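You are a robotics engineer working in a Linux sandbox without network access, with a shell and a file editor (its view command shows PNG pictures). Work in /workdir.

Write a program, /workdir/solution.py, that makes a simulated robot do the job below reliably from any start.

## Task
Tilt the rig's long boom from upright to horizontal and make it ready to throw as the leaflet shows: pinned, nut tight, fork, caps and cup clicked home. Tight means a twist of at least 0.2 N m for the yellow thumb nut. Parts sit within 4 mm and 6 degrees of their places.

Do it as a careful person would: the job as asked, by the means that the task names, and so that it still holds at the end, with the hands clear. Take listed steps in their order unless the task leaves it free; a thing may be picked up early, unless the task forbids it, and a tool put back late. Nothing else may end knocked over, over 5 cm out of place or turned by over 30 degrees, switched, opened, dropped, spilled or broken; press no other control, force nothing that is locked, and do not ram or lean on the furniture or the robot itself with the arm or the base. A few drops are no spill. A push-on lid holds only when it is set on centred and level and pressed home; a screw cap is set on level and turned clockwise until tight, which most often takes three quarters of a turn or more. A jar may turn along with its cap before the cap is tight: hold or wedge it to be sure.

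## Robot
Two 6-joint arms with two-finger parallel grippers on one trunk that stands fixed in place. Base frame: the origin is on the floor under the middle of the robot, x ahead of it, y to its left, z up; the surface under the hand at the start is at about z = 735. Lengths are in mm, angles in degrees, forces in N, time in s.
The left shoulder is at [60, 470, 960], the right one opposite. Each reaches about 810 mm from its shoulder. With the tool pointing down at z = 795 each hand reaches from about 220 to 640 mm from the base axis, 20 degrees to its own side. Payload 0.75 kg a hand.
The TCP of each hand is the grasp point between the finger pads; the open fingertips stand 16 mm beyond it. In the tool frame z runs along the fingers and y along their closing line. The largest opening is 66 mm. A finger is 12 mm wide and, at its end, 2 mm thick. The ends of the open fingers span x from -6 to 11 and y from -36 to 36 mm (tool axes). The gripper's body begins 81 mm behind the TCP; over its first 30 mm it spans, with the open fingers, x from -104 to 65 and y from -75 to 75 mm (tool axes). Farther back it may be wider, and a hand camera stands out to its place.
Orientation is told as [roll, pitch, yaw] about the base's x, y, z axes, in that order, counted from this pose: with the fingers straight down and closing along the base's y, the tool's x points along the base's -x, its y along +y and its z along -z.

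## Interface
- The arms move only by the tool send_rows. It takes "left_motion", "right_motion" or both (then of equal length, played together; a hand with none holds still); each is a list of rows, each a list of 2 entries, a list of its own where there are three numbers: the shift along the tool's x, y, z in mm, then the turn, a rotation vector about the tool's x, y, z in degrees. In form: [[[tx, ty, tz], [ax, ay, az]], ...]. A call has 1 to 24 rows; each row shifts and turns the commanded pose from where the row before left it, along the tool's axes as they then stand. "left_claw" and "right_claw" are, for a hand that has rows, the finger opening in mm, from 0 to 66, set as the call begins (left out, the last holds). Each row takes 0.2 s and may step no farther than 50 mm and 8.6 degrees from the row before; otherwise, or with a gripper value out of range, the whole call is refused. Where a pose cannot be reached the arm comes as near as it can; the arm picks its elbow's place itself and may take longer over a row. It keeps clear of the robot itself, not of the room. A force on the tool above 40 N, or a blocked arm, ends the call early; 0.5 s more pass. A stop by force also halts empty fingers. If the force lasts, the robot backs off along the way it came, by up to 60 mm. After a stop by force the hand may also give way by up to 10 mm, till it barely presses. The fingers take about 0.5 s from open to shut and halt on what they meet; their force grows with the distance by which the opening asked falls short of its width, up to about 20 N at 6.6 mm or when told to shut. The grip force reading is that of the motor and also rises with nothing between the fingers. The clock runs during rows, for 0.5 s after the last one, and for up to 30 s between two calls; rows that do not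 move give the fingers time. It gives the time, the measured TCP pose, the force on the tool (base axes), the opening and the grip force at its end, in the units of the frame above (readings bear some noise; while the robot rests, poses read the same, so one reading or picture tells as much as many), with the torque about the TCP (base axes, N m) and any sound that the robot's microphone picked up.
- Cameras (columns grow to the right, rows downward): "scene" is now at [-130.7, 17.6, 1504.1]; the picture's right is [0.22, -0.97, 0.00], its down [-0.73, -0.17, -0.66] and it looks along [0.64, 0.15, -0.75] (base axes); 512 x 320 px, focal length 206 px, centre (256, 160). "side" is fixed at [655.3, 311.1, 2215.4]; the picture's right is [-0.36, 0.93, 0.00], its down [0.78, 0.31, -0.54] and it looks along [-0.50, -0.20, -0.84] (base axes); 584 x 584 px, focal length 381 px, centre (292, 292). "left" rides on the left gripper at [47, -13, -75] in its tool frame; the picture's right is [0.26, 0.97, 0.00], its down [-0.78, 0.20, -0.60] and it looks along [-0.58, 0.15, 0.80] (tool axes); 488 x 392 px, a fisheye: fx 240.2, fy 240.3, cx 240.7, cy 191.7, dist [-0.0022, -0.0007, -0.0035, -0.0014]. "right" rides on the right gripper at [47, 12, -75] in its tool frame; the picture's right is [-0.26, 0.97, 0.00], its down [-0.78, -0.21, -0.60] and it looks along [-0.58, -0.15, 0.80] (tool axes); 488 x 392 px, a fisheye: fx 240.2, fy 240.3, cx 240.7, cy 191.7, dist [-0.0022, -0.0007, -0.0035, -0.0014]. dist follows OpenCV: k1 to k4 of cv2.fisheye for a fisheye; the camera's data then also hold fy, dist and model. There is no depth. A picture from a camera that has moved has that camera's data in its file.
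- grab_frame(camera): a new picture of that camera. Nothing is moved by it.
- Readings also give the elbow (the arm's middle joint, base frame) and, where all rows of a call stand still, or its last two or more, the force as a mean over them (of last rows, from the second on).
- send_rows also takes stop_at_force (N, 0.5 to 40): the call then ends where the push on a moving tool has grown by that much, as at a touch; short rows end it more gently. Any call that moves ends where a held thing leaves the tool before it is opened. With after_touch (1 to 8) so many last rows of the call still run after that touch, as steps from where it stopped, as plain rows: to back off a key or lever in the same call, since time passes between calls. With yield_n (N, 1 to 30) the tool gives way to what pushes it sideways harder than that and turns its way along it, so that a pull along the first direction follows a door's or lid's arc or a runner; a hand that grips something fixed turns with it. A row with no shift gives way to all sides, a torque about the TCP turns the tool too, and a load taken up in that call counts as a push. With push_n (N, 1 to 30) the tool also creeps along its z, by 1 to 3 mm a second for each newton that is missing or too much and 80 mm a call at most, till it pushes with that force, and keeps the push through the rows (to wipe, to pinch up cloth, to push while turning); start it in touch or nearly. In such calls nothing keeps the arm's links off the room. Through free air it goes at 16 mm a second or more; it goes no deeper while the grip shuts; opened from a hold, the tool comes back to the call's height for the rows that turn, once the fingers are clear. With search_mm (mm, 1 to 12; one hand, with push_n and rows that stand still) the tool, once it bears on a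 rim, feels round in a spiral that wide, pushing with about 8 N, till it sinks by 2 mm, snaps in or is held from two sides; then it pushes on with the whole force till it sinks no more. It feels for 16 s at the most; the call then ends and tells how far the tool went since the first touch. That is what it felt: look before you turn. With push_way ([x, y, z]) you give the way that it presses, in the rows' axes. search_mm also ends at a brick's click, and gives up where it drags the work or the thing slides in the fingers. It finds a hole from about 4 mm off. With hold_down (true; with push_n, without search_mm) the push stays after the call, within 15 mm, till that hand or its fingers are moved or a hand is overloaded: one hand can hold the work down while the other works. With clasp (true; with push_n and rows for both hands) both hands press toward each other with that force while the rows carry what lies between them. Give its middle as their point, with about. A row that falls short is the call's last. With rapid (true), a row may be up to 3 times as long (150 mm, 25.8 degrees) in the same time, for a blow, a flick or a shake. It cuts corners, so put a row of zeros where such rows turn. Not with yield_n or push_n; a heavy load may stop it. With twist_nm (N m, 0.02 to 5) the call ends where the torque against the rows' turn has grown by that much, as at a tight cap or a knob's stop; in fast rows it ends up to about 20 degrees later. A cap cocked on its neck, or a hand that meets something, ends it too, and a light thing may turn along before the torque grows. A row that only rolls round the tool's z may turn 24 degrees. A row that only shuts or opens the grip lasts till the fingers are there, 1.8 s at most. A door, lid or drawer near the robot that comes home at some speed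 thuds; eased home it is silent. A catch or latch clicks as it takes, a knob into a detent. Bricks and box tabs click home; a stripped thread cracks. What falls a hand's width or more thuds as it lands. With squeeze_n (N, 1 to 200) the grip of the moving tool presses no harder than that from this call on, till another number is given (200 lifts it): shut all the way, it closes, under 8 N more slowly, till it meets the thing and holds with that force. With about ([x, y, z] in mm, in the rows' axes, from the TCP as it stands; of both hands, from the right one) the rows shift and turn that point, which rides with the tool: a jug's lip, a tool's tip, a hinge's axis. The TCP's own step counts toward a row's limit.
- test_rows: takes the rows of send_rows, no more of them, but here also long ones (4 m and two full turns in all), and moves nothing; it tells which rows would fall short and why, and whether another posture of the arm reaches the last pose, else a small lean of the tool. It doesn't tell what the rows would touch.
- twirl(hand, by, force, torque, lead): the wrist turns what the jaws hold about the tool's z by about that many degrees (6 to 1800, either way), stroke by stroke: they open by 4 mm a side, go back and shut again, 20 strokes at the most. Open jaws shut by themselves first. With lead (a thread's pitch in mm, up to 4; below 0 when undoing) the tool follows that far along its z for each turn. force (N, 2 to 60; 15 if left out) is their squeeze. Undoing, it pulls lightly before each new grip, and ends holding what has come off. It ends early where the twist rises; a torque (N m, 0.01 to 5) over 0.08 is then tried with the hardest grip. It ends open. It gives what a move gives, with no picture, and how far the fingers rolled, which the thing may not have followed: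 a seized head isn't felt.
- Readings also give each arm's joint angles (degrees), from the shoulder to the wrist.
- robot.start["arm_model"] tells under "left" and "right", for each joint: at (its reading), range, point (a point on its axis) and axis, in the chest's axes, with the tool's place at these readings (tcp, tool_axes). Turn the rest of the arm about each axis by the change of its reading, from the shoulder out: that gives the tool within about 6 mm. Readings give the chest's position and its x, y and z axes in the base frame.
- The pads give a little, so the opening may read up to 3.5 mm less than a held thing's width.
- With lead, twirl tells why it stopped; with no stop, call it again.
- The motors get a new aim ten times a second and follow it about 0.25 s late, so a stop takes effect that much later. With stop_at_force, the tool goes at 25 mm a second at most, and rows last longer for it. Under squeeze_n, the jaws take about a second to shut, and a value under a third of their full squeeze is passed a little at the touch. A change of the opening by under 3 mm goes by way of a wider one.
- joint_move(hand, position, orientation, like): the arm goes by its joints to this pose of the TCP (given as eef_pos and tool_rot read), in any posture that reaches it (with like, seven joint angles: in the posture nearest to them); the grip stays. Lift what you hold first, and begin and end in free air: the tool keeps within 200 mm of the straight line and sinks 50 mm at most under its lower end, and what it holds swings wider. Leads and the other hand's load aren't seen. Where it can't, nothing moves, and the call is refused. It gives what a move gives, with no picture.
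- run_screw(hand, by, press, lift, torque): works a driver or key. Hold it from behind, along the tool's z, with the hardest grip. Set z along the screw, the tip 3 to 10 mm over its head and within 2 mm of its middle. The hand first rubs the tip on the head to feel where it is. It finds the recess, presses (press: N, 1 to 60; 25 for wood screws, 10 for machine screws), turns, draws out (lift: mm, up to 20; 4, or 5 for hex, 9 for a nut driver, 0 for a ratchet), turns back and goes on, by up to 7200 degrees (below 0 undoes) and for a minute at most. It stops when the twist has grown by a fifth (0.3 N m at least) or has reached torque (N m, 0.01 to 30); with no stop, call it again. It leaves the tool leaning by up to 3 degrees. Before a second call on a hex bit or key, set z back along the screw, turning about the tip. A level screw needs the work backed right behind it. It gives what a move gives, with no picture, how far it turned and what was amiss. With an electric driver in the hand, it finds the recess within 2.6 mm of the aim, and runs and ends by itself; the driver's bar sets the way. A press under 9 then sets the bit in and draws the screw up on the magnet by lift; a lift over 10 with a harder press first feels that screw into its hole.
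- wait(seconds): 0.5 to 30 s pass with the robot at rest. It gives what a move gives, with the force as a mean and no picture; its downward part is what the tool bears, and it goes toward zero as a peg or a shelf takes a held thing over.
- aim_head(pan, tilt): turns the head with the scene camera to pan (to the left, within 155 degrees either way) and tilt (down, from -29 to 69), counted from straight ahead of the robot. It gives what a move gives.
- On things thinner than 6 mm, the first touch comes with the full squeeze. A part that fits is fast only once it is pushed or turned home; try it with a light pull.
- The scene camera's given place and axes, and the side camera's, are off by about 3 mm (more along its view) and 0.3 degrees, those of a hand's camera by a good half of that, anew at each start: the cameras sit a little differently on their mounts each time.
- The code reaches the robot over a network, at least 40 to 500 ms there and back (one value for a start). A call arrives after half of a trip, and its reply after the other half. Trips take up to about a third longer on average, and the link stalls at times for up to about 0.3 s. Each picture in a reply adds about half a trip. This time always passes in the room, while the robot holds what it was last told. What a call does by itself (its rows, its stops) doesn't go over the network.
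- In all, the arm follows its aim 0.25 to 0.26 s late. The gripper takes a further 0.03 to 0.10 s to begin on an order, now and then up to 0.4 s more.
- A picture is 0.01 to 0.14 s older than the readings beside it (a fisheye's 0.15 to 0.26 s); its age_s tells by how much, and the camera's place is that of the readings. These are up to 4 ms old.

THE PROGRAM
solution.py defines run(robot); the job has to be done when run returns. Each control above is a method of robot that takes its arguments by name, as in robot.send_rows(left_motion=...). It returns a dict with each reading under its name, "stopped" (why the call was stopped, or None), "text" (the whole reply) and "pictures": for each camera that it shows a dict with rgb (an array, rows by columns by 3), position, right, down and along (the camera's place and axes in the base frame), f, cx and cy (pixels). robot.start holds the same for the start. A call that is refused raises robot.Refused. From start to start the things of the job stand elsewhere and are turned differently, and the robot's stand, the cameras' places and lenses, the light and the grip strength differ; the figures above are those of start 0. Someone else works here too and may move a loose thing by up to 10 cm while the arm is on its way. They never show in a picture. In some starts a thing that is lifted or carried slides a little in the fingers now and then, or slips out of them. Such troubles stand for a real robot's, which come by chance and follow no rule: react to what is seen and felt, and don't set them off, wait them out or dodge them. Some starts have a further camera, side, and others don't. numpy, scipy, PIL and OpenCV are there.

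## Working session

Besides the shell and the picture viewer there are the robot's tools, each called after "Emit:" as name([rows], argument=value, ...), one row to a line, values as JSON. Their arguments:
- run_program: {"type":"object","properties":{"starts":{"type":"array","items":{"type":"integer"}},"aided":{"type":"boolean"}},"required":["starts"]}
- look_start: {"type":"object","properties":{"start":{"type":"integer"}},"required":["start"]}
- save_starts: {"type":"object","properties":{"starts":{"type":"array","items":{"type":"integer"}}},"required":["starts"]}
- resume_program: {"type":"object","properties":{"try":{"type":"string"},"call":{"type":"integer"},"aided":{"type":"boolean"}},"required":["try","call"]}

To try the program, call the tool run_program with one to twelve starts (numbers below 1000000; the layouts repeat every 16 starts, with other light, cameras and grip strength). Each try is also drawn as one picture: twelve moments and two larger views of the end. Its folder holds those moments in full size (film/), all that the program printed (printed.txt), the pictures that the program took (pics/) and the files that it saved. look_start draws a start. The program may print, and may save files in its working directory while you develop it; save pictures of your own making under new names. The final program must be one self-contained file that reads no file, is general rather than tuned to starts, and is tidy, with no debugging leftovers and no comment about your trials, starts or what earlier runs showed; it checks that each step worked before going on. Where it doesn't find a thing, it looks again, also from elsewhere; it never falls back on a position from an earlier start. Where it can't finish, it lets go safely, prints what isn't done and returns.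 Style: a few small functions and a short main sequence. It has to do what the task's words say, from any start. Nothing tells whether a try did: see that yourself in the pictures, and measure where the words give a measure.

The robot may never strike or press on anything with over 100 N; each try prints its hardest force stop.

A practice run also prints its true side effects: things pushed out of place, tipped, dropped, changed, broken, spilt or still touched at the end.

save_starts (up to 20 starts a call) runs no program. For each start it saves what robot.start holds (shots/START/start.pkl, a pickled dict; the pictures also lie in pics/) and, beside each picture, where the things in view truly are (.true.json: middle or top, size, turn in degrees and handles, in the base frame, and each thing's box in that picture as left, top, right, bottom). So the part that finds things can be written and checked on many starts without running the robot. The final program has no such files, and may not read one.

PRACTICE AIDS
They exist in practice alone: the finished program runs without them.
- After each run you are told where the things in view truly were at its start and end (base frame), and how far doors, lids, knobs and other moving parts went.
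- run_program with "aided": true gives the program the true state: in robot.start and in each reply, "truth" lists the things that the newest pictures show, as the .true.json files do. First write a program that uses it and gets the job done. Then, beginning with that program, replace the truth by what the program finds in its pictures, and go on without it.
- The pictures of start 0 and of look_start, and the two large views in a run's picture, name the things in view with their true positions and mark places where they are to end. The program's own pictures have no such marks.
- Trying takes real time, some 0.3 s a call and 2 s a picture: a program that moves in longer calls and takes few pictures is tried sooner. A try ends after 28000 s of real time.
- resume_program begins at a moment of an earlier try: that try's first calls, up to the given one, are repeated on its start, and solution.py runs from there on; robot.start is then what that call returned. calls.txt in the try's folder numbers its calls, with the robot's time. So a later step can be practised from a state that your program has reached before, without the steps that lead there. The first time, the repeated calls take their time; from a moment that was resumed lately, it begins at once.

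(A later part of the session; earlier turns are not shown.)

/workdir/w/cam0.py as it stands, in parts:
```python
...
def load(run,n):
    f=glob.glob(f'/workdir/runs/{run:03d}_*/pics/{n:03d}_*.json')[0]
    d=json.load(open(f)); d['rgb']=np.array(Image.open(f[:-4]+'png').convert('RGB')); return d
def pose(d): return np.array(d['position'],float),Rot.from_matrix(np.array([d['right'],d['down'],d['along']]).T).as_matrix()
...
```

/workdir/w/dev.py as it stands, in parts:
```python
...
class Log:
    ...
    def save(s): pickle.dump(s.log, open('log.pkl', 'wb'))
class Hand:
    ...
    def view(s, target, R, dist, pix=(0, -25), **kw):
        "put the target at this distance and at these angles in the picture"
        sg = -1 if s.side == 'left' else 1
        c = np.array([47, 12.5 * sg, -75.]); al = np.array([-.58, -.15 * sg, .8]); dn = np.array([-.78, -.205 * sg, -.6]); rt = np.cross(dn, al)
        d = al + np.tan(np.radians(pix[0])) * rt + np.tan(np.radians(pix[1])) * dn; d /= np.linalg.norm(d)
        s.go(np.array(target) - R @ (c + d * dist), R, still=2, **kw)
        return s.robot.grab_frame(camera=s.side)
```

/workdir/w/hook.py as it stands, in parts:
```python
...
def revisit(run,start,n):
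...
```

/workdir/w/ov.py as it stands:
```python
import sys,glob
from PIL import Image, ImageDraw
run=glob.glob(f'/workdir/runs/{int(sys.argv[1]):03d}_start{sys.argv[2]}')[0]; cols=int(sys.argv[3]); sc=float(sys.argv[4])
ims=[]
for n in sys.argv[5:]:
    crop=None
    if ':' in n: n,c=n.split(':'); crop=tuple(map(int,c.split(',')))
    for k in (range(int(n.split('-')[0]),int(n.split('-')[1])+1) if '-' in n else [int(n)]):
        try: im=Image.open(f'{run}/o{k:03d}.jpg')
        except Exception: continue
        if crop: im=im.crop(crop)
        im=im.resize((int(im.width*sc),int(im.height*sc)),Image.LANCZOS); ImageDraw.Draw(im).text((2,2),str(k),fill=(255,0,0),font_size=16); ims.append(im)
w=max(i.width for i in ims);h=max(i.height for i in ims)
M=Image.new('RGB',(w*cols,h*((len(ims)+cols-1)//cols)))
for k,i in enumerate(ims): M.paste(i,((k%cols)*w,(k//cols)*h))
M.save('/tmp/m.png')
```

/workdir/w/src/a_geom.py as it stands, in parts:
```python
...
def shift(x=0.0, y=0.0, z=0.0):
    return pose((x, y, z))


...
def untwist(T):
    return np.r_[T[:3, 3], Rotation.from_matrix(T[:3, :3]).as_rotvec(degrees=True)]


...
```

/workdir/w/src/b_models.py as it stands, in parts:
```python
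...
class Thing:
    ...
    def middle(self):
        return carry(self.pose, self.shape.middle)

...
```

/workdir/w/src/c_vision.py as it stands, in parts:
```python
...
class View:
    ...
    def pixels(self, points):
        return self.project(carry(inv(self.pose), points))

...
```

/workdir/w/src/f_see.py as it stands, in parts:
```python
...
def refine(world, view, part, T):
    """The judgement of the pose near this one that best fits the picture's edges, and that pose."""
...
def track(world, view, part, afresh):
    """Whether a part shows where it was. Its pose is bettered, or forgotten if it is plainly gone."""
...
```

```bash
cd /workdir/w; cat tr.sh; ls ../runs | tail -15; cat hook.py | head -150
```

```text
#!/bin/bash
# tr.sh RUN START [from-pattern] : compact trace
f=$(printf "/workdir/runs/%03d_start%s/trace.txt" $1 $2)
sed -n "/${3:-.}/,/${4:-ZZZZ}/p" $f | grep -v '^ locate' | awk '/> reach_for/{skip=1} /< reach_for/{skip=0} !skip' | sed 's/ dq \[[^]]*\] \[[^]]*\]//; s/  */ /g; s/^ n \[[^]]*\] / n/' | awk '/^ [ns] ?\[/{printf "%s", $0; p=1; next} {if(p)print ""; p=0; print}' | grep -v '^> \|^< grip\|^< let_go\|^< line_up' | cut -c1-${W:-400}
029_start36
029_start38
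029_start48
031_start33
031_start41
031_start44
031_start45
031_start47
031_start51
031_start55
031_start56
031_start58
031_start59
031_start68
031_start70
"debug hooks: wrap functions of the src modules"
import sys,time,pickle,copy,os,re,traceback
sys.path[:0]=['/workdir/w','/workdir/w/src']
import numpy as np, cv2
from dev import Log
MODS=[]
def wrap(name,after=None,before=None):
    mods=[m for n,m in sys.modules.items() if re.match(r'[a-z]_[a-z]+$',n) and hasattr(m,name) and '/w/src' in getattr(m,'__file__','')]
    f=getattr(mods[0],name)
    def g(*a,**k):
        t=time.time(); c=before(*a,**k) if before else None
        r=f(*a,**k)
        if after: after(r,time.time()-t,c,*a,**k)
        return r
    for m in mods: setattr(m,name,g)
OUT=[None]
def say(*a):
    if OUT[0] is None: OUT[0]=open('trace.txt','a')
    print(*a,file=OUT[0],flush=True)
N=[0]; WORLD=[None]
def overlay(world,arm,tag='',view=None):
    import f_see as S
    from mod1 import draw
    from PIL import Image
    v=view or arm.view; B=S.inv(v.pose); N[0]+=1; f=v.fingers
    items=[(t.shape,B@t.pose,[(o.shape,B@o.pose,-.3) for o in world.known([t,world.stand])]) for t in world.known([world.stand])]
    im=(255*(np.clip(v.rgb,0,255)/255)**.8).astype(np.uint8); im=cv2.resize(im,None,fx=2,fy=2,interpolation=cv2.INTER_CUBIC)
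    def dots(sh,T,bl,col):
        for u in S.Trace(v,sh,T,bl,0).pixels: cv2.circle(im,tuple(np.round(((u+.5)*2-.5)*8).astype(int)),5,col,-1,cv2.LINE_AA,3)
    for sh,T,bl in items: dots(sh,T,bl,(0,255,0))
    if arm and arm.held:
        v.fingers=f[:1]; dots(arm.held.shape,S.inv(arm.lens())@arm.in_hand,[],(0,255,255)); v.fingers=f
    Image.fromarray(im[::-1,::-1] if v.dist is not None else im).save(f'o{N[0]:03d}.jpg',quality=88); return N[0]
import h_work as _S
ARMK=('error','doubt','way','trim','load','a','command','mount','in_hand','gripped','sightings','opening','adrift','hold','snaps','pops')
def checkpoint(name,world,extra=None,quiet=False):
    R=world.arms[0].robot; n=len(R.log)-1+R.__dict__.get('offset',0)
    st=dict(things=[(t.pose,t.fixed,t.merit) for t in world.things],tumbled=[t.tumbled for t in world.things],tilt=world.tilt,zone=world.zone,call=n,extra=extra,
            arms=[({k:getattr(a,k,None) for k in ARMK},world.things.index(a.held) if a.held else None) for a in world.arms])
    pickle.dump(st,open(f'cp_{name}.pkl','wb'))
    if not quiet: say('== checkpoint',name,'call',n)
def start_no(): return int(re.search(r'start(\d+)',os.getcwd()).group(1))
def restore(robot,run,start,name):
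    st=pickle.load(open(f'/workdir/runs/{run:03d}_start{start}/cp_{name}.pkl','rb'))
    class R: Refused=Exception
    R.start=pickle.load(open(f'/workdir/shots/{start%16}/start.pkl','rb'))
    W=_S.World([_S.Arm(R,x) for x in ('left','right')])
    for t,(p,f,m) in zip(W.things,st['things']): t.pose,t.fixed,t.merit=p,f,m
    for t,x in zip(W.things,st.get('tumbled',())): t.tumbled=x
    W.tilt,W.zone=st['tilt'],st['zone']
    for a,(d,h) in zip(W.arms,st['arms']):
        a.__dict__.update(d); a.trim=a.trim if len(a.trim)==2 else a.trim[:0:-1]; a.robot=robot; a.held=None if h is None else W.things[h]
    if robot is not None: robot.offset=st['call']
    return W,st['extra']
def wrap_method(cls,name,after=None,before=None):
    f=getattr(cls,name)
    def g(*a,**k):
        t=time.time(); c=before(*a,**k) if before else None
        r=f(*a,**k)
        if after: after(r,time.time()-t,c,*a,**k)
        return r
    setattr(cls,name,g)
def notes(text): return [l for l in text.split('\n') if l and not l.startswith(('t:','left_','right_','chest','head','stops so far','left joints','right joints'))]
def standard(S):
    S.print=lambda *a: (say('!!!',*a),print(*a))
    from sv import true_parts
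    def looked(r,dt,c,world,arm,parts=(),afresh=None):
        tp=true_parts(start_no(),world); WORLD[0]=world
        say('look',arm.side,overlay(world,arm) if not arm.held else '','%.1fs'%dt,arm.a.round(),' '.join('%s%s %.2f:%.0f'%(p.name[:3],'*'*(p in r),p.merit,min([np.linalg.norm(p.middle()-q) for n,q,y in tp if n==p.name]+[999])) for p in parts if p.pose is not None))
    wrap('look',looked)
    wrap('locate',lambda r,dt,c,world,arm: checkpoint('v%d'%(N[0]+1),world,(arm.side,len(arm.robot.log)-1),True))
    wrap('locate',lambda r,dt,c,world,arm: say(' locate %.0f'%r,S.untwist(S.inv(c)@arm.view.pose).round(1),'tilt %.2f'%world.tilt),lambda world,arm:arm.view.pose.copy())
    wrap('feel',lambda r,dt,c,arm: say(' feel',overlay(WORLD[0],arm),S.untwist(S.inv(S.PADS)@arm.in_hand@S.inv(arm.gripped)@S.PADS).round(1),'%.0f/%.0f'%r[0][:2],'%.0f/%.0f'%max(x[:2] for x in r[1]),'SLID'*(arm.in_hand is not r[0][2])))
    wrap('refit',lambda r,dt,c,world,arm,part,T,*a: say(' refit',part.name,S.untwist(S.inv(T)@r[0]).round(1),'%.2f %.2f %.0f'%r[1:]))
    wrap('pick',None,lambda world,arm,part,hold,tool: say('pick',part.name,arm.side,S.untwist(part.holds[0][hold]).round(),arm.angles(tool).round()))
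    wrap('relay',lambda r,dt,c,world,part,*a: say('relay',part.name,'%.1f'%r[0],'%.0fs'%dt))
    def followed(r,dt,c,arm,path,step=40,*a,**k):
        T=arm.tool(path[-1]); rp=arm.reply
        say('   mv',(T[:3,3]-c[:3,3]).round(1),'miss',arm.miss(T,(4,0,12)).round(1),'dq',np.array2string(path[-1]-arm.a,precision=2),arm.way.astype(int),'F',rp[arm.side+'_wrist_force'],'o',arm.opening,*notes(arm.reply['text']))
    wrap_method(S.Arm,'follow',followed,lambda arm,*a,**k: arm.tool())
    G=[None]
    def glide0(arm,T,point,way,short,*a): G[0]=(T,point,way); say('  glide',short[0][0],arm.miss(T,point).round(1),'rot',S.untwist(S.inv(arm.tool())@T)[3:].round(1))
    wrap_method(S.Arm,'glide',lambda r,*a,**k: say('  glide ->',r),glide0)
    wrap_method(S.Arm,'nudge',lambda r,dt,c,arm,p,d,*a: say('    n',d.round(1),arm.miss(*G[0][:2]).round(1),'%.0f'%arm.borne(),*notes(arm.reply['text'])))
    PR=[None]
    def press0(arm,*a): PR[0]=arm.tool(); say('  press from',arm.miss(*G[0][:2]).round(1) if G[0] else '',arm.reply[arm.side+'_wrist_force'],arm.a.round(),arm.way); return arm.tool()[:3,3]
    def press1(r,dt,c,arm,*a): PR[0]=None; say('   pressed',r,(arm.tool()[:3,3]-c).round(1),arm.reply[arm.side+'_wrist_force'],'o',arm.opening)
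    wrap_method(S.Arm,'press',press1,press0)
    wrap_method(S.Arm,'send',lambda r,dt,c,arm,*a,**k: PR[0] is not None and say('    s',(-arm.miss(PR[0],(4,0,12))).round(1),np.round(arm.reply[arm.side+'_wrist_force']).astype(int),*notes(arm.reply['text'])))
    wrap_method(S.Arm,'relax',lambda r,dt,c,arm,*a: say('   relax',(arm.tool()[:3,3]-c).round(1),arm.reply[arm.side+'_wrist_force'],'o',arm.opening,*notes(arm.reply['text'])),lambda arm,*a:arm.tool()[:3,3])
    wrap_method(S.Arm,'seek',lambda r,dt,c,arm,*a: say('   seek',arm.miss(*G[0][:2]).round(1),'%.0fs'%(arm.reply['t']-c),arm.reply[arm.side+'_wrist_force'],*[l[:110] for l in notes(arm.reply['text'])]),lambda arm,*a: arm.reply['t'])
    wrap_method(S.Arm,'anchor',lambda r,dt,c,arm: say('   anchor',(arm.tool()[:3,3]-c).round(1),'REFUSED'*arm.adrift),lambda arm:arm.tool()[:3,3])
    def wrung(r,dt,c,arm):
        say('  wring %.2f'%r,'lag %.1f'%(arm.command-arm.a)[5],'j6 %.0f'%arm.a[5],'o',arm.opening,arm.reply[arm.side+'_wrist_force'],*notes(arm.reply['text']))
    wrap_method(S.Arm,'wring',wrung)
    def called(r,dt,c,arm,control,**k):
        if 'heard' in arm.reply['text']: say('  HEARD',arm.side,[l for l in arm.reply['text'].split('\n') if l.startswith('heard')],k.get(arm.side+'_claw'),arm.opening)
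        if arm.reply['stopped']: say('  STOP',arm.side,control,arm.a.round(),arm.reply[arm.side+'_wrist_force'],arm.reply[arm.side+'_wrist_torque'],arm.reply['stopped'][:130])
    wrap_method(S.Arm,'call',called)
    def tried(r,dt,c,world,step,*things):
        PR[0]=None
        if step is not S.bring_forward: checkpoint(step.__name__+''.join(str(world.parts.index(t)) for t in things),world,quiet=True)
        say('== end',r,'t %.0f'%max(a.reply['t'] for a in world.arms),'call',len(world.arms[0].robot.log)-1,'tilt %.1f'%world.tilt); world.arms[0].robot.save()
    wrap('attempt',tried,lambda world,step,*things: say('#####',step.__name__,*[t.name for t in things]))
    init=S.Trouble.__init__
    def troubled(self,*a): say('  TROUBLE',*a); init(self,*a)
    S.Trouble.__init__=troubled
    for n in ('reach_for','grip','line_up','lead_in','let_go','set_down','put_aside','pinch'):
        if hasattr(S,n): wrap(n,lambda r,dt,c,*a,n=n,**k: say('<',n,r if np.ndim(r)==0 else np.round(r,1) if np.ndim(r)==1 else '','%.0fs'%dt),lambda *a,n=n,**k: say('>',n))

def revisit(run,start,n):
    "the world as it was just after locating picture n, and the arm"
    W,(side,i)=restore(None,run,start,f'v{n}'); arm=W.arms[side=='right']
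    L=pickle.load(open(f'/workdir/runs/{run:03d}_start{start}/log.pkl','rb')); P=L[i][2]['pictures']
    if isinstance(P,str): P=pickle.load(open(f'/workdir/runs/{run:03d}_start{start}/{P}','rb'))
    arm.view=_S.View(P[side])
    for a in W.arms: a.aimed()
    return W,arm
```

```bash
cd /workdir/w; f=../runs/031_start33/trace.txt; grep -n '#####\|TROUBLE\|== end' $f | tail -30; sed -n '/##### mount extension/,$p' $f | grep -v '^ locate\|   mv\|anchor' | cut -c1-200 | head -70
```

```text
55:##### bring_forward nut
56:== end True t 128 call 41 tilt 54.9
57:##### bring_forward ball
58:== end True t 128 call 41 tilt 54.9
59:##### mount fork
128:== end True t 240 call 91 tilt 54.9
129:##### lower_boom
167:== end True t 304 call 122 tilt -0.1
168:##### mount pin
239:== end True t 394 call 176 tilt -0.1
240:##### mount extension
247:  TROUBLE the extension has moved
249:== end False t 409 call 182 tilt -0.1
250:##### mount extension
257:  TROUBLE the extension has moved
259:== end False t 426 call 187 tilt -0.1
260:##### mount extension
270:  TROUBLE the extension has moved
272:== end False t 442 call 195 tilt -0.1
273:##### mount extension
283:  TROUBLE the extension has moved
285:== end False t 455 call 203 tilt -0.1
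286:##### mount extension
293:  TROUBLE the extension has moved
295:== end False t 460 call 207 tilt -0.1
296:##### mount extension
303:  TROUBLE the extension has moved
305:== end False t 466 call 211 tilt -0.1
306:##### stand_back
309:== end True t 472 call 213 tilt -0.1
##### mount extension
pick extension right [   0.  -52.   18. -119. -119.  -16.] [ 44.  31. 112.  23.  33.  98.]
> reach_for
look right 21 7.2s [ 42.  23. 114.  20.  39. 101.] ext* 0.47:60 cap* 1.00:1
  TROUBLE the extension has moved
!!! Mishap: the extension has moved.
== end False t 409 call 182 tilt -0.1
##### mount extension
pick extension right [   0.  -52.   18. -119. -119.  -16.] [ 49.  41.  91. -21.  55. -72.]
> reach_for
look right 22 4.8s [ 51.  36.  90. -19.  61. -74.] ext* 1.00:58 cap 1.00:1
  TROUBLE the extension has moved
!!! Mishap: the extension has moved.
== end False t 426 call 187 tilt -0.1
##### mount extension
pick extension right [   0.  -52.   18. -119. -119.  -16.] [43. 40. 93. 18. 50. 76.]
> reach_for
look right 23 3.2s [42. 34. 93. 17. 56. 77.] ext* 0.99:57 cap 1.00:1
look right 24 4.9s [43. 37. 93. 18. 53. 77.] ext* 0.99:59 cap 1.00:1
  TROUBLE the extension has moved
!!! Mishap: the extension has moved.
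== end False t 442 call 195 tilt -0.1
##### mount extension
pick extension right [   0.  -52.   18. -119. -119.  -16.] [41. 40. 93. 18. 50. 74.]
> reach_for
look right 25 5.1s [39. 34. 93. 16. 57. 75.] ext* 1.00:59 cap* 1.00:0
look right 26 4.9s [40. 38. 93. 18. 53. 74.] ext* 0.98:57 cap* 1.00:0
  TROUBLE the extension has moved
!!! Mishap: the extension has moved.
== end False t 455 call 203 tilt -0.1
##### mount extension
pick extension right [   0.  -52.   18. -119. -119.  -16.] [43. 40. 93. 19. 50. 76.]
> reach_for
look right 27 5.4s [42. 34. 93. 17. 56. 78.] ext* 1.00:59 cap 1.00:0
  TROUBLE the extension has moved
!!! Mishap: the extension has moved.
== end False t 460 call 207 tilt -0.1
##### mount extension
pick extension right [   0.  -52.   18. -119. -119.  -16.] [41. 40. 93. 18. 50. 74.]
> reach_for
look right 28 4.1s [39. 34. 93. 17. 56. 75.] ext* 0.99:57 cap* 1.00:0
  TROUBLE the extension has moved
!!! Mishap: the extension has moved.
== end False t 466 call 211 tilt -0.1
##### stand_back
== end True t 472 call 213 tilt -0.1
!!! Not done: fit the extension, fit the cap, fit the cap, fit the cup, fit the disc, fit the disc, fit the disc, fit the nut, tighten the nut, fit the ball.
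cpu 139
```

```bash
cd /workdir/w; cat src/b_models.py src/g_plan.py
```

```text
from a_geom import *


# ---------------------------------------------------------------- the kit and the hands
# The rig's frame lies on the table under the pivot, and the boom's at the pivot; the long arm points along -y.
# A colour is (log red / green, log blue / green) in a picture balanced on the table's wood.

WOOD, BLACK, GREY, WHITE = (0.18, -0.29), (0.06, -0.1), (0.04, -0.07), (0.04, -0.11)
PINK, GLARING_PINK = (0.46, 0.16), (0.2, 0.02)
SAME = np.eye(4)
SPECK = Shape().box((-2, 2), (-2, 2), (-2, 2), drawn=False)
PAD = 4.2  # the middle of the finger pads, along the tool's x
PADS = shift(PAD, 0, 11)
ASKEW = 3  # the cost of a crooked hold, which serves only to get a part out of a corner


def rig_shape():
    s = Shape().box((-41.8, 41.8), (-184.9, 75), (0, 8), 0.5, corner=2)
    s.holes([(x, 50 - 10 * k, 8) for x in (-34, 34) for k in range(22)], Z, 2.35)
    for x, y in itertools.product((-30, 30), (65, -175)):
        s.circle(np.array([x, y, 9.5]), Z, 3.65, 0.5)
    s.box((-16.3, 16.3), (-112.3, -87.7), (7, 22), 1)
    for g in (-1, 1):
        s.line((g * 8.3, -104.3, 22), (g * 8.3, -95.7, 22), Z, -g * X, mark=1)
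        s.line((-7.3, -100 + g * 5.3, 22), (7.3, -100 + g * 5.3, 22), Z, -g * Y, mark=1)
    for g in (-1, 1):
        s.box((g * 13.9, g * 22.1), (-6.2, 6.2), (7, 114), 0.8, corner=5)
        s.box((g * 13, g * 22), (-55, 55), (8, 21), drawn=False)
        for h in (-1, 1):
            foot, top = np.array([0, h * 40, 13.1]), np.array([0, h * 6, 71.5])
            s.box((g * 22, g * 30.1), (-4.9, 4.9), (-5, 72.6), 0.8, moved(between(Z, top - foot), foot), corner=5)
    return s.rod((-13, 0, 100), (13, 0, 100), 10, drawn=False)


def boom_shape():
    s = Shape().box((-8, 8), (-192.8, 82), (-5.9, 5.9), 0.8, corner=3)
    for g in (-1, 1):
        s.holes([(g * 8, 10 * k - 0.4, 0) for k in range(-18, 8)], g * X, 2.4)
    for y in (-148, -184):
        s.rod((0, y, 5.9), (0, y, 24.3), 2.75, (None, 0.5))
    return s.rod((0, 65, 5.9), (0, 65, 9), 12).rod((0, 65, 9), (0, 65, 57.2), 3.75, (None, 0.3))


def holder_shape():
    s = Shape().box((-29, 29), (-72, 69), (0, 8), 0.5).box((-16, 16), (-53, -29), (8, 23), 0.8)
    return s.rod((0, 32, 8), (0, 32, 12), 17, (None, 0.3)).holes([(0, 32, 12)], Z, 14)


def leaflet_shape():
    s = Shape().hull([(x, y, z) for x, z in ((0, 0), (132, 267), (193, 0)) for y in (-210, 210)])
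    foot, top, front = np.array([0, 210, 1]), np.array([66, 210, 133]), unit((-2, 0, 1))
    for g in (-1, 1):
        s.line(foot * [1, g, 1], top * [1, g, 1], front, unit(g * Y - 3 * front))
    return s.line(foot * [1, -1, 1], foot, front, unit(-Z - 3 * front))


def fork_shape():
    s = Shape((-0.38, -0.16)).box((-7.7, 7.7), (-4.8, 4.8), (0, 11.5), 0.5).box((-9, 9), (-9.05, 9.05), (10.6, 83.9), 0.8)
    for g in (-1, 1):
        s.holes([(g * 9, 0, 19.7 + 10 * k) for k in range(5)], g * X, 2.35)
    for g in (-1, 1):
        s.box((g * 9.1, g * 16.4), (-9.05, 9.05), (69.8, 111), 1.2)
        s.holes([(g * 16.4, 0, 100.4)], g * X, 3.1).holes([(g * 9.1, 0, 100.4)], -g * X, 3.1)
    return s


def pin_shape():
    s = Shape((0.76, -0.2)).box((-10, 10), (-9, 9), (-9, 9), 3)
    return s.rod((10, 0, 0), (47.3, 0, 0), 2.85, (None, None)).ball((47.3, 0, 0), 2.85)


def extension_shape():
    s = Shape(WHITE).box((-8.8, 8.8), (-148, 9.3), (0, 10.1), 0.6, corner=4)
    for z, normal in ((10.1, Z), (0, -Z)):
        s.holes([(0, 0, z), (0, -36, z)], normal, 3.25).holes([(0, -51.2 - 10 * k, z) for k in range(8)], normal, 2.55)
    return s.rod((0, -135.5, 10.1), (0, -135.5, 18), 2.9, (None, 0.5))


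def round_shape(colour, radius, height, bevel, bore=None):
    s = Shape(colour).rod((0, 0, 0), (0, 0, height), radius, bevel)
    return s.holes([(0, 0, height)], Z, bore) if bore else s


def finger_edges(opening):
    """The fingers' sharp edges in the tool's frame."""
    s = Shape().hull(np.vstack([np.eye(3), -np.ones(3)]) - 300 * Z)
    far, near, tip = np.array([-1.2, -0.1, 16.4]), np.array([8.2, 3.2, 16.4]), np.array([10, 0, 16.4])
    lines = [(far, (-27.4, 7.2, -56), 0.03, 0.85, (-0.1, -1, 0.1), (-1, 0, 0.35)),
             (near, (18.8, 25.6, -36), 0.03, 0.8, (1, 0, 0.16), (0, 1, 0.4)), (far, tip, 0.1, 0.9, -Y, Z)]
    for g, (a, b, begin, end, one, other) in itertools.product((-1, 1), lines):
        mirror = np.array([1, g, 1])
        s.line(*((a + (b - a) * t + Y * opening / 2) * mirror for t in (begin, end)), unit(one) * mirror, unit(other) * mirror)
    return s


def add_fingers(s, opening):
    blade = [(x, y, 16) for x in (-1, 10) for y in (0, 2.5)] + [(19, 5, -36), (19, 25.6, -36)]
    blade += [(x, y, -56) for x in (-27.4, 19) for y in (7.2, 25.6)]
    root = [(x, y, z) for x, z in ((18, -36), (25, -43), (28, -50), (27, -58), (22, -81), (-26, -81), (-27, -56)) for y in (6.5, 25.6)]
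    for g, corners in itertools.product((-1, 1), (blade, root)):
        s.hull((corners + Y * opening / 2) * [1, g, 1])
    return s


@functools.lru_cache(None)
def finger_shape(opening):
    """What the hand hides from its own camera."""
    return add_fingers(Shape(), opening).box((-60, -30), (-300, 300), (-111, -54), drawn=False)


@functools.lru_cache(None)
def hand_shape(sign, opening):
    s = add_fingers(Shape(), opening)
    for box in (((-24, 26), (-75, 75), (-111, -78)), ((-105, -20), (-25, 25), (-136, -98)),
                ((20, 66), (0, 26 * sign), (-100, -70)), ((-32, 32), (-32, 32), (-225, -111))):
        s.box(*box, drawn=False)
    return s


class Thing:
    """Something on the table. A part also has ways to rest, turns that leave it alike, and places to grip it.

    A grip is a point, the closing line, the width there and a cost. The nose is the point that enters its seat first.
    """

    def __init__(self, name, shape, rests=(SAME,), twins=(SAME,), grips=(), mass=0.02, nose=(0, 0, 0)):
        self.name, self.shape, self.mass, self.nose = name, shape, mass, np.array(nose, float)
        self.twins, self.grips, self.round = np.array(twins), grips, len(twins) > 4
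        self.rests = [moved(T, -Z * carry(T, shape.points)[:, 2].min()) for T in rests]
        self.pose, self.fixed, self.merit, self.last, self.tumbled = None, shape.colour is None, 0.0, None, False

    def middle(self):
        return carry(self.pose, self.shape.middle)

    def odds(self, T):
        """How likely it is to rest this way. A round part stays upright till it has tumbled."""
        if T[2, 2] > 0.9:
            return 1.0
        upright = self.pose is not None and self.pose[2, 2] > 0.9 and self.merit > 0.3
        return 0.87 if not self.round else 0.4 if not self.tumbled else 0.6 if upright else 0.87

    def lose(self, tumbled=False):
        """Keep only where it was last."""
        self.tumbled |= tumbled
        if self.pose is not None:
            self.last, self.pose, self.fixed, self.merit = self.middle(), None, False, 0.0

    def holds(self):
        """Every way to hold it: the tool's poses in its frame, the widths and the costs."""
        found = []
        for (point, line, width, cost), a, (depth, shallow) in itertools.product(
                self.grips, range(0, 360, 15), ((11, 0), (7, 0.1), (4.5, 0.3), (3, 0.9))):
            T = pose(point) @ between(Y, line) @ turn(Y * a) @ shift(-PAD, 0, depth - 16)
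            if min(apart(hand_shape(sign, round(width) + 4), self.shape, inv(T), 2) for sign in (-1, 1)) > 0.5:
                found.append((T, width, cost + shallow))
        return [np.array(column) for column in zip(*found)]

    def allow_askew(self):
        """Add holds that are shallow, off the middle and turned, as far as the fingertips still close on it."""
        rng, found = np.random.default_rng(0), list(zip(*self.holds))
        for T, width, cost in found * (3 if self.round else 16):
            T = T @ PADS @ twist(rng.uniform((0, -6, -6, -20, 0, -20), (0, 6, 0, 20, 0, 20)) * rng.integers(2, size=6)) @ inv(PADS)
            if self.shape.gap(carry(T, [(PAD, 0, 14)]))[0] < -1:
                found.append((T, width + 2, cost + ASKEW))
        self.holds = [np.array(column) for column in zip(*found)]


def boom():
    return Thing("boom", boom_shape(), grips=[((0, -y, 0), g * line, width, (170 - y) / 200) for y in (60, 130, 166) for g in (-1, 1)
                                              for line, width in ((X, 16), (Z, 11.8))])


def joint():
    """The boom with the extension and a cap on it, as something to pinch from below and above."""
    return Thing("joint", SPECK, twins=[turn(Y * a) for a in (0, -10, 10)], grips=[((-3, 0, 0), g * Z, 36, 0) for g in (-1, 1)])


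def kit():
    """The loose parts, in the leaflet's order."""
    spun = [turn(Z * a) for a in range(0, 360, 15)]
    side, over = turn(X * 90), turn(X * 180)
    fork = Thing("fork", fork_shape(), (SAME, side, turn(Y * 82.8)), (SAME, turn(Z * 180)), [
        ((0, 0, 77), Y, 18, 0), ((0, 0, 55), Y, 18, 0), ((0, 0, 52), X, 18, 0), ((0, 0, 80), X, 33, 0.1), ((0, 0, 101), X, 33, 0.5)], 0.04)
    pin = Thing("pin", pin_shape(), (SAME, turn(Y * -90)), [turn(X * a) for a in range(0, 360, 90)], [((-1, 0, 0), Y, 18, 0)], nose=(50, 0, 0))
    extension = Thing("extension", extension_shape(), (SAME, turn(Y * 90), turn(Y * -90), turn(X * -3.1) @ turn(Y * 180)), nose=(0, -18, 0),
                      grips=[((0, y, z), g * X, 17.6, cost) for y, cost in ((-18, 0.8), (-45, 0), (-70, 0.3), (-100, 1.5))
                             for z in (6, 8) for g in (-1, 1)])
    cap = round_shape(BLACK, 7.4, 14, (0.3, 1.7))
    caps = [Thing("cap", cap, (SAME, side), spun, [((0, 0, 8), Y, 15, 0)]) for _ in range(2)]
    cup = round_shape(PINK, 23, 24, (0.5, 0.5), 20).holes([(0, 0, 9.8)], Z, 3.35)
    cup = Thing("cup", cup, (SAME, over, side), spun, [((0, 0, 14), Y, 46, 0)])
    disc = round_shape(GREY, 25, 11.9, (0.7, 0.7), 4.75)
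    discs = [Thing("disc", disc, (SAME,), spun, [((0, 0, 7), Y, 50, 0), ((0, 0, 8.5), Y, 50, 0.6)], 0.15) for _ in range(3)]
    nut = Thing("nut", round_shape((0.2, -0.95), 12.8, 15, (0.8, 0.8), 4.4), (SAME, side), spun, [((0, 0, 9), Y, 25, 0)])
    ball = Thing("ball", Shape((0.6, -0.74)).ball((0, 0, 0), 26), (SAME,), spun, [((0, 0, 0), Y, 52, 0)])
    return [fork, pin, extension, *caps, cup, *discs, nut, ball]
from f_see import *


# ---------------------------------------------------------------- choosing how to hold a part

class Site:
    """The postures in which an arm can hold a part at a pose, by hold and twin, and what each costs.

    The part leaves or comes by the shift out; the open hand goes along its fingers. The camera should show the marks.
    """

    def __init__(self, world, arm, part, T, out=Z * 30, spare=20, marks=None):
        self.world, self.arm, self.part, self.pose, self.out, self.marks = world, arm, part, T, out, marks
        self.openings = np.minimum(part.holds[1] + spare, 66)
        self.tools = T @ part.twins @ part.holds[0][:, None]
        self.postures = arm.angles(self.tools)
        self.costs = np.where(T[2, 3] - self.extent(-Z) > TABLE + 1.2, strain(self.postures), np.inf)
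        self.checked = np.zeros(self.costs.shape, bool)

    def extent(self, way):
        """How far the hand stands out this way from the part."""
        corners = hand_shape(self.arm.sign, round(self.openings.max())).points
        return (way @ self.tools[..., :3, :3] @ corners[ConvexHull(corners).vertices].T).max(axis=-1) + (self.tools - self.pose)[..., :3, 3] @ way

    def confirm(self, hold):
        """Whether the cheapest posture for this hold has been checked for room already; if not, it is now."""
        k = hold, self.costs[hold].argmin()
        if self.checked[k]:
            return True
        T, cost = self.tools[k], 0.0
        for tool, wanted in ((T, 7), (moved(T, self.out), 7), (moved(T, self.out / 2), 7), (T @ shift(z=-20), 7), (T @ shift(z=-45), 12)):
            a = self.arm.angles(tool)
            room = self.world.room(self.arm, a, self.openings[hold], [self.part], 13, table=False) if np.isfinite(strain(a)) else -1
            cost = max(cost, (max(wanted - room, 0) / 4) ** 2 + 0.3 * strain(a)) if room > 0.8 else np.inf
            if cost == np.inf:
                break
        if self.marks is not None and cost < np.inf:
            cost += max(1.5 - 5 * outlook(self.world, self.arm, self.arm.angles(moved(T, self.out)), self.marks).mean(), 0)
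        self.costs[k] += cost
        self.checked[k] = True
        return False

    def tool(self, hold):
        return self.tools[hold, self.costs[hold].argmin()]


def common_hold(part, sites, worst=12.0, extra=0.0):
    """The cheapest hold that serves at all these sites, and its cost."""
    while True:
        costs = part.holds[2] + extra + sum(site.costs.min(axis=1) for site in sites)
        hold = costs.argmin()
        if costs[hold] > worst:
            return None, np.inf
        if all(site.confirm(hold) for site in sites):
            return hold, costs[hold]


def seat_sites(world, part):
    """A part's seat for either arm. The cup's hand has to leave room for the other, which clamps the extension."""
    (seat, way, length), marks = world.seat(part), carry(world.rig.pose, world.rig.shape.points[::25])
    sites, inward = [Site(world, arm, part, seat, -way * (length + 24), 10, marks) for arm in world.arms], world.rig.pose[:3, 1]
    if part.name == "cup":
        sites = [min(sites, key=lambda site: site.arm.shoulder @ inward)]
        sites[0].costs += np.maximum(sites[0].extent(inward) - 80, 0) / 15
    return sites


def leanings(part):
    """The cost of each hold at the seat: the camera should see the pin's shaft and look down at the rest."""
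    tools, barred = part.holds[0], np.where(part.holds[2] < ASKEW, 0, np.inf)
    sight = unit(part.nose - (tools @ (47, 0, -75, 1))[:, :3])
    if part.name == "pin":
        return barred + 20 * np.maximum(sight[:, 0] - 0.86, 0) + np.maximum(0.7 - sight[:, 0], 0)
    aslant, leaning = 1 - sight[:, 2] ** 2, 1 + tools[:, 2, 2]
    return barred + aslant * (0.6 if part.name in ("fork", "ball") else 2) + leaning * (3 if part.name in ("disc", "nut") else 1)


def direct(part, T, seats, worst=12.0):
    """The best way to take a part from pose T to one of its seat's sites: the cost, the hold and the two sites."""
    plans = []
    for seat in seats:
        start = Site(seat.world, seat.arm, part, T)
        hold, cost = common_hold(part, (start, seat), worst, leanings(part))
        plans.append((cost, hold, start, seat))
        worst = min(worst, cost)
    return min(plans, key=lambda plan: plan[0])


def bare_spots(world, part, arms, shunned=()):
    """Poses on bare table, before the rig or beyond it and well away from the shunned parts, at which these arms might set a part down."""
    points = table_grid(15).reshape(-1, 3)
    x, y, _ = carry(inv(world.rig.pose), points).T
    near = np.any([np.linalg.norm(points - arm.shoulder, axis=1) < 710 for arm in arms], axis=0)
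    points = points[near & world.in_zone(points, 55) & (x < np.where(y < -340, 20, -80)) & (y > -510) & (points[:, 1] < 330)]
    rests = part.rests + part.rests[:1] * 4 + [max(part.rests, key=lambda rest: rest[2, :3] @ part.pose[2, :3])] * 3
    for gap, point in itertools.product((25, 25, 16, 10, 10, 10), world.rng.permutation(points)):
        T = turn(Z * world.rng.uniform(0, 360)) @ rests[world.rng.integers(len(rests))]
        T = moved(T, point - carry(T, part.shape.middle) * [1, 1, 0])
        if all(np.linalg.norm(other.middle() - point) > 200 for other in shunned) and world.in_zone(carry(T, part.shape.points), 25).all():
            if world.gap(part.shape, T, [part], 30, table=False) >= gap:
                yield T


def relay(world, part, seats, shunned=()):
    """The best way to set a part down where a hand can take it on to its seat: the cost in all, the hold and the two sites."""
    starts, best = [Site(world, arm, part, part.pose) for arm in world.arms], (np.inf, None, None, None)
    starts = [start for start in starts if common_hold(part, [start])[1] < np.inf]
    for tried, T in enumerate(bare_spots(world, part, [start.arm for start in starts], shunned)):
        if tried >= (50 if best[0] < 20 else 600):
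            break
        for start in starts:
            goal = Site(world, start.arm, part, T, spare=12)
            hold, cost = common_hold(part, (start, goal), min(best[0], 12))
            if hold is not None:
                cost += min(direct(part, T, seats, min(best[0] - cost, 12))[0], 20) + (T[2, 2] < 0.9)
                best = min(best, (cost, hold, start, goal), key=lambda plan: plan[0])
    return best
```

```bash
cd /workdir/w; python ov.py 31 33 4 0.5 21-28; cat > /tmp/x.py <<'E'
import hook,numpy as np
from hook import _S as S
for n in range(21,29):
    W,arm=hook.revisit(31,33,n)
    p=W.parts[2]; b=p.pose.copy()
    S.track(W,arm.view,p,True)
    print(n,S.untwist(b).round(1),S.untwist(p.pose).round(1),S.untwist(S.inv(b)@p.pose).round(1),p.merit)
E
python - < /tmp/x.py
```

```text
Traceback (most recent call last):
  File "<stdin>", line 7, in <module>
  File "/workdir/w/src/a_geom.py", line 61, in untwist
    return np.r_[T[:3, 3], Rotation.from_matrix(T[:3, :3]).as_rotvec(degrees=True)]
                 ~^^^^^^^
TypeError: 'NoneType' object is not subscriptable
```

View /tmp/m.png

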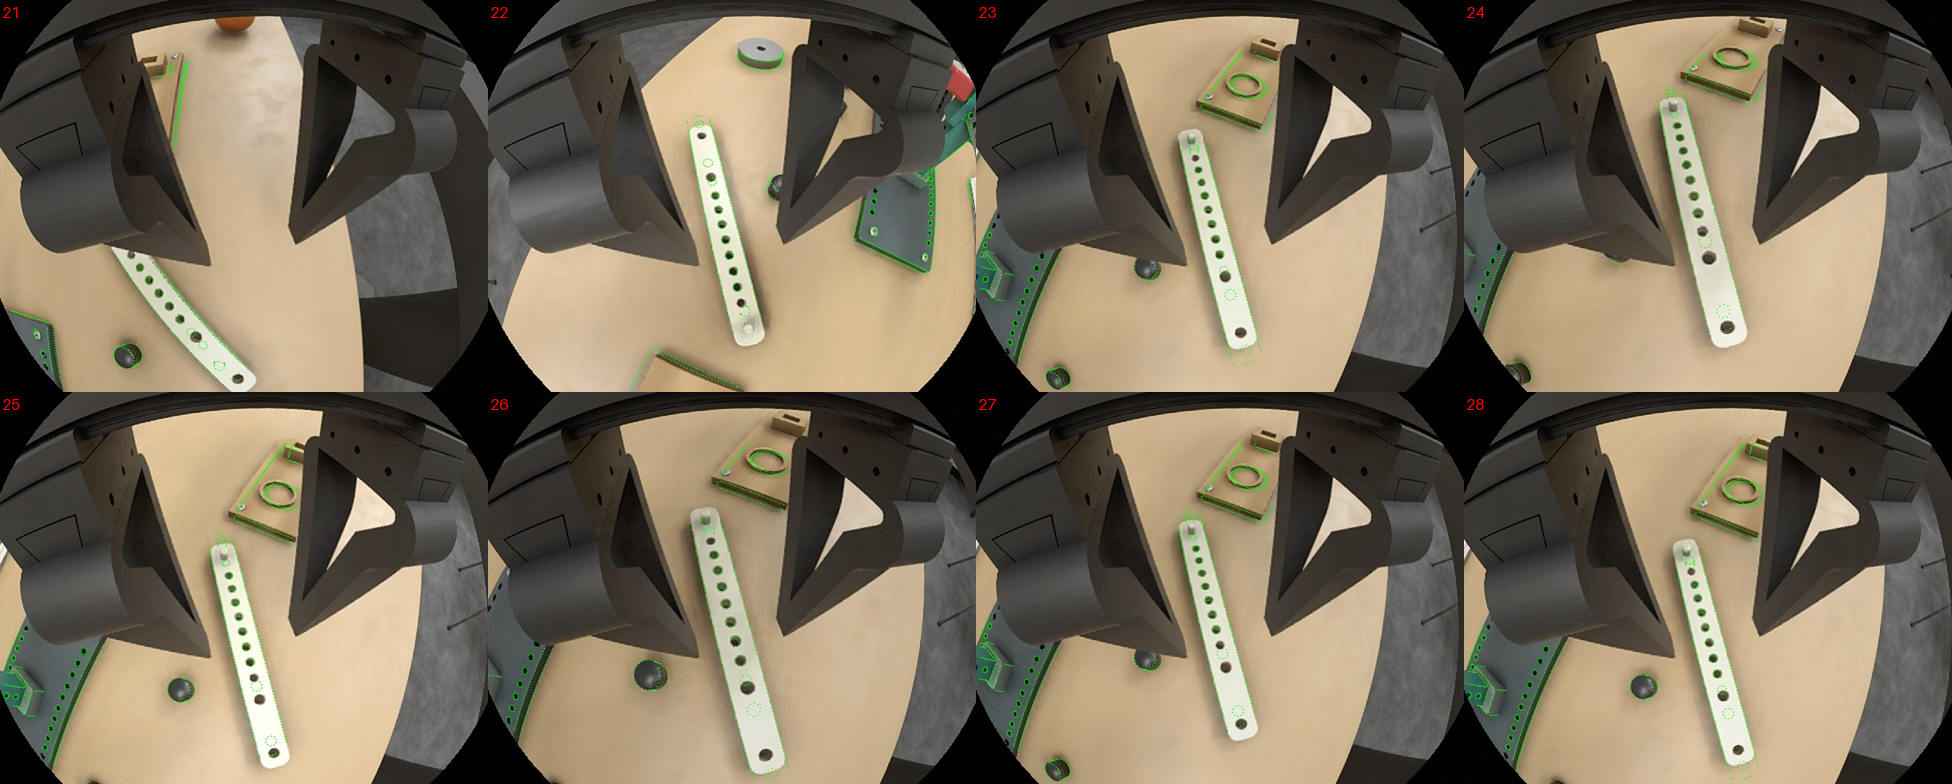

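```bash
cd /workdir/w; cat > /tmp/x.py <<'E'
import hook,numpy as np,cv2,os
from hook import _S as S
from PIL import Image
os.chdir('/tmp')
ims=[]
for n in (24,26,22):
    W,arm=hook.revisit(31,33,n)
    p=W.parts[2]; b=p.pose.copy()
    best=[]
    for d in range(-14,15,2):
        q,sh,ex,T=S.refine(W,arm.view,p,b@S.shift(y=d))
        print(n,d,round(q,2),round(ex,1),S.untwist(S.inv(b)@T).round(1))
    im=np.clip(arm.view.rgb,0,255).astype(np.uint8)
    u=arm.view.pixels(p.middle()); x,y=int(u[0]),int(u[1])
    im=np.pad(im,((200,200),(200,200),(0,0)))[y+200-170:y+200+130,x+200-70:x+200+70]
    ims.append(cv2.resize(im,None,fx=3.5,fy=3.5,interpolation=cv2.INTER_CUBIC)[::-1,::-1])
Image.fromarray(np.hstack(ims)).save('/tmp/m.png')
E
python - < /tmp/x.py; cat /workdir/shots/1/pics/*right*.true.json | head -c 2500; for l in 0 1 2 3 4 5 6 7 8 9 10 11 12 13 14 15; do python - <<E
import json,glob
for f in glob.glob('/workdir/shots/$l/**/*.true.json',recursive=True)[:4]:
    d=json.load(open(f))
    for t in (d if isinstance(d,list) else d.get('things',[])):
        if 'ext' in t.get('name',''): print($l,t.get('size'));break
    else: continue
    break
E
done
```

```text
24 -14 1.12 111.6 [ -0.  -10.1   0.    0.    0.    0. ]
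24 -12 1.11 111.1 [ -0.  -10.1   0.    0.    0.    0. ]
24 -10 1.11 111.0 [ -0.  -10.1   0.    0.    0.    0. ]
24 -8 1.12 111.4 [ -0.  -10.1   0.    0.    0.    0. ]
24 -6 1.11 111.2 [ -0. -10.   0.   0.   0.   0.]
24 -4 0.89 83.3 [-0.1 -0.   0.   0.   0.   0. ]
24 -2 0.89 83.5 [-0.1  0.   0.   0.   0.   0. ]
24 0 0.89 83.2 [-0.1  0.   0.   0.   0.   0. ]
24 2 0.89 83.4 [-0.1  0.   0.   0.   0.   0. ]
24 4 0.89 83.6 [-0.1  0.   0.   0.   0.   0. ]
24 6 0.79 69.8 [-0.1 10.   0.   0.   0.   0. ]
24 8 0.79 69.8 [-0.1 10.   0.   0.   0.   0. ]
24 10 0.79 69.7 [-0.1 10.   0.   0.   0.   0. ]
24 12 0.79 69.7 [-0.1 10.   0.   0.   0.   0. ]
24 14 0.78 69.4 [-0. 10.  0.  0.  0.  0.]
26 -14 0.85 75.7 [ -0.2 -10.    0.    0.    0.    0. ]
26 -12 0.85 75.7 [ -0.2 -10.    0.    0.    0.    0. ]
26 -10 0.85 75.6 [ -0.2 -10.    0.    0.    0.    0. ]
26 -8 0.85 75.7 [ -0.2 -10.    0.    0.    0.    0. ]
26 -6 0.74 54.5 [-0.2 -7.1  0.   0.   0.   0. ]
26 -4 0.99 95.4 [-0.2 -0.   0.   0.   0.   0. ]
26 -2 0.99 95.5 [-0.2 -0.   0.   0.   0.   0. ]
26 0 0.99 95.6 [-0.2 -0.   0.   0.   0.   0. ]
26 2 0.99 95.5 [-0.2 -0.   0.   0.   0.   0. ]
26 4 0.99 95.7 [-0.2 -0.   0.   0.   0.   0. ]
26 6 1.12 119.4 [-0.2  9.9  0.   0.   0.   0. ]
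26 8 1.12 119.0 [-0.2  9.9  0.   0.   0.   0. ]
26 10 1.12 119.2 [-0.2  9.9  0.   0.   0.   0. ]
26 12 1.12 118.9 [-0.2  9.9  0.   0.   0.   0. ]
26 14 1.12 119.3 [-0.2  9.9  0.   0.   0.   0. ]
22 -14 0.82 57.2 [  0.1 -12.7   0.    0.    0.   -0.1]
22 -12 0.84 59.9 [  0.2 -11.9   0.    0.    0.   -0.1]
22 -10 0.96 77.4 [ 0.2 -8.3  0.   0.   0.  -0.1]
22 -8 0.96 77.4 [ 0.2 -8.3  0.   0.   0.  -0.1]
22 -6 0.96 77.5 [ 0.2 -8.3  0.   0.   0.  -0.1]
22 -4 0.79 53.8 [ 0.2 -4.7  0.   0.   0.  -0.1]
22 -2 0.86 69.1 [ 0.2  1.7  0.   0.   0.  -0.1]
22 0 0.86 69.2 [ 0.2  1.7  0.   0.   0.  -0.1]
22 2 0.86 69.1 [ 0.2  1.7  0.   0.   0.  -0.1]
22 4 0.86 69.3 [ 0.2  1.7  0.   0.   0.  -0.1]
22 6 0.71 45.7 [ 0.2  4.6  0.   0.   0.  -0.1]
22 8 0.76 61.0 [ 0.2 11.7  0.   0.   0.  -0.1]
22 10 0.76 61.0 [ 0.2 11.7  0.   0.   0.  -0.1]
22 12 0.76 61.0 [ 0.2 11.7  0.   0.   0.  -0.1]
22 14 0.76 61.0 [ 0.2 11.7  0.   0.   0.  -0.1]
{"time_s": 0.0, "things": [{"name": "trigger pin", "centre": [451.0, -122.0, 744.0], "size": [18.0, 60.0, 18.0], "yaw": 5.0, "tilt": 0, "foot_top_z": [735.0, 753.0], "box": [305, 82, 341, 106]}, {"name": "boom extension", "centre": [326.0, -171.0, 744.0], "size": [157.0, 18.0, 18.0], "yaw": -80.0, "tilt": 0, "foot_top_z": [735.0, 753.0], "box": [230, 3, 328, 62]}, {"name": "throwing ball", "centre": [316.0, -439.0, 761.0], "size": [52.0, 52.0, 52.0], "yaw": 59.0, "tilt": 0, "foot_top_z": [735.0, 787.0], "box": [102, 72, 138, 109]}, {"name": "counterweight disc", "centre": [413.0, 73.0, 741.0], "size": [50.0, 50.0, 12.0], "yaw": -61.0, "tilt": 0, "foot_top_z": [735.0, 747.0], "box": [390, 36, 423, 72]}, {"name": "counterweight disc", "centre": [329.0, 50.0, 741.0], "size": [50.0, 50.0, 12.0], "yaw": 159.0, "tilt": 0, "foot_top_z": [735.0, 747.0], "box": [370, -7, 410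, 33]}, {"name": "counterweight disc", "centre": [494.0, 285.0, 741.0], "size": [50.0, 50.0, 12.0], "yaw": -101.0, "tilt": 0, "foot_top_z": [735.0, 747.0], "box": [456, 64, 480, 96]}, {"name": "fork post", "centre": [478.0, -208.0, 790.0], "size": [18.0, 32.0, 111.0], "yaw": 18.0, "tilt": 0, "foot_top_z": [735.0, 846.0], "box": [275, 114, 308, 155]}, {"name": "locking cap", "centre": [425.0, 9.0, 742.0], "size": [15.0, 15.0, 14.0], "yaw": 90.0, "tilt": 0, "foot_top_z": [735.0, 749.0], "box": [377, 60, 388, 69]}, {"name": "locking cap", "centre": [400.0, -99.0, 742.0], "size": [15.0, 15.0, 14.0], "yaw": -155.0, "tilt": 0, "foot_top_z": [735.0, 749.0], "box": [322, 56, 335, 67]}, {"name": "ball cup", "centre": [422.0, 164.0, 747.0], "size": [46.0, 46.0, 24.0], "yaw": 83.0, "tilt": 0, "foot_top_z": [735.0, 759.0], "box": [422, 36, 455, 73]}, {"name": "yellow thumb nut", "centre": [313.0, 277.0, 742.0], "size": [26.0, 26.0, 15.0], "yaw": 28.0, "tilt": 0, "foot_top_z": [735.0, 750.0], "box": [448, -4, 468, 20]}, {"name": "rig boom", "centre": [509.0, 49.0, 875.0], "handles": [[509.0, 3.0, 937.0]], "moves": "turns", "axis": [-1.0, 0.0, 0.0], "pivot": [509.0, 75.0, 835.0], "now": 55.0, "shut_open": [-8.0, 58.0], "box": [431, 93, 468, 147]}, {"name": "red plug", "centre": [455.0, -528.0, 742.0], "size": [16.0, 14.0, 48.0], "yaw": -90.0, "tilt": 90, "foot_top_z": [735.0, 749.0], "box": [117, 158, 132, 177]}]}0 [157.0, 18.0, 18.0]
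1 [157.0, 18.0, 18.0]
2 [157.0, 18.0, 18.0]
3 [157.0, 18.0, 18.0]
4 [157.0, 18.0, 18.0]
5 [157.0, 18.0, 18.0]
6 [157.0, 18.0, 18.0]
7 [157.0, 18.0, 18.0]
8 [157.0, 18.0, 18.0]
9 [157.0, 18.0, 18.0]
10 [157.0, 18.0, 18.0]
11 [157.0, 18.0, 18.0]
12 [157.0, 18.0, 18.0]
13 [157.0, 18.0, 18.0]
14 [157.0, 18.0, 18.0]
15 [157.0, 18.0, 18.0]
```

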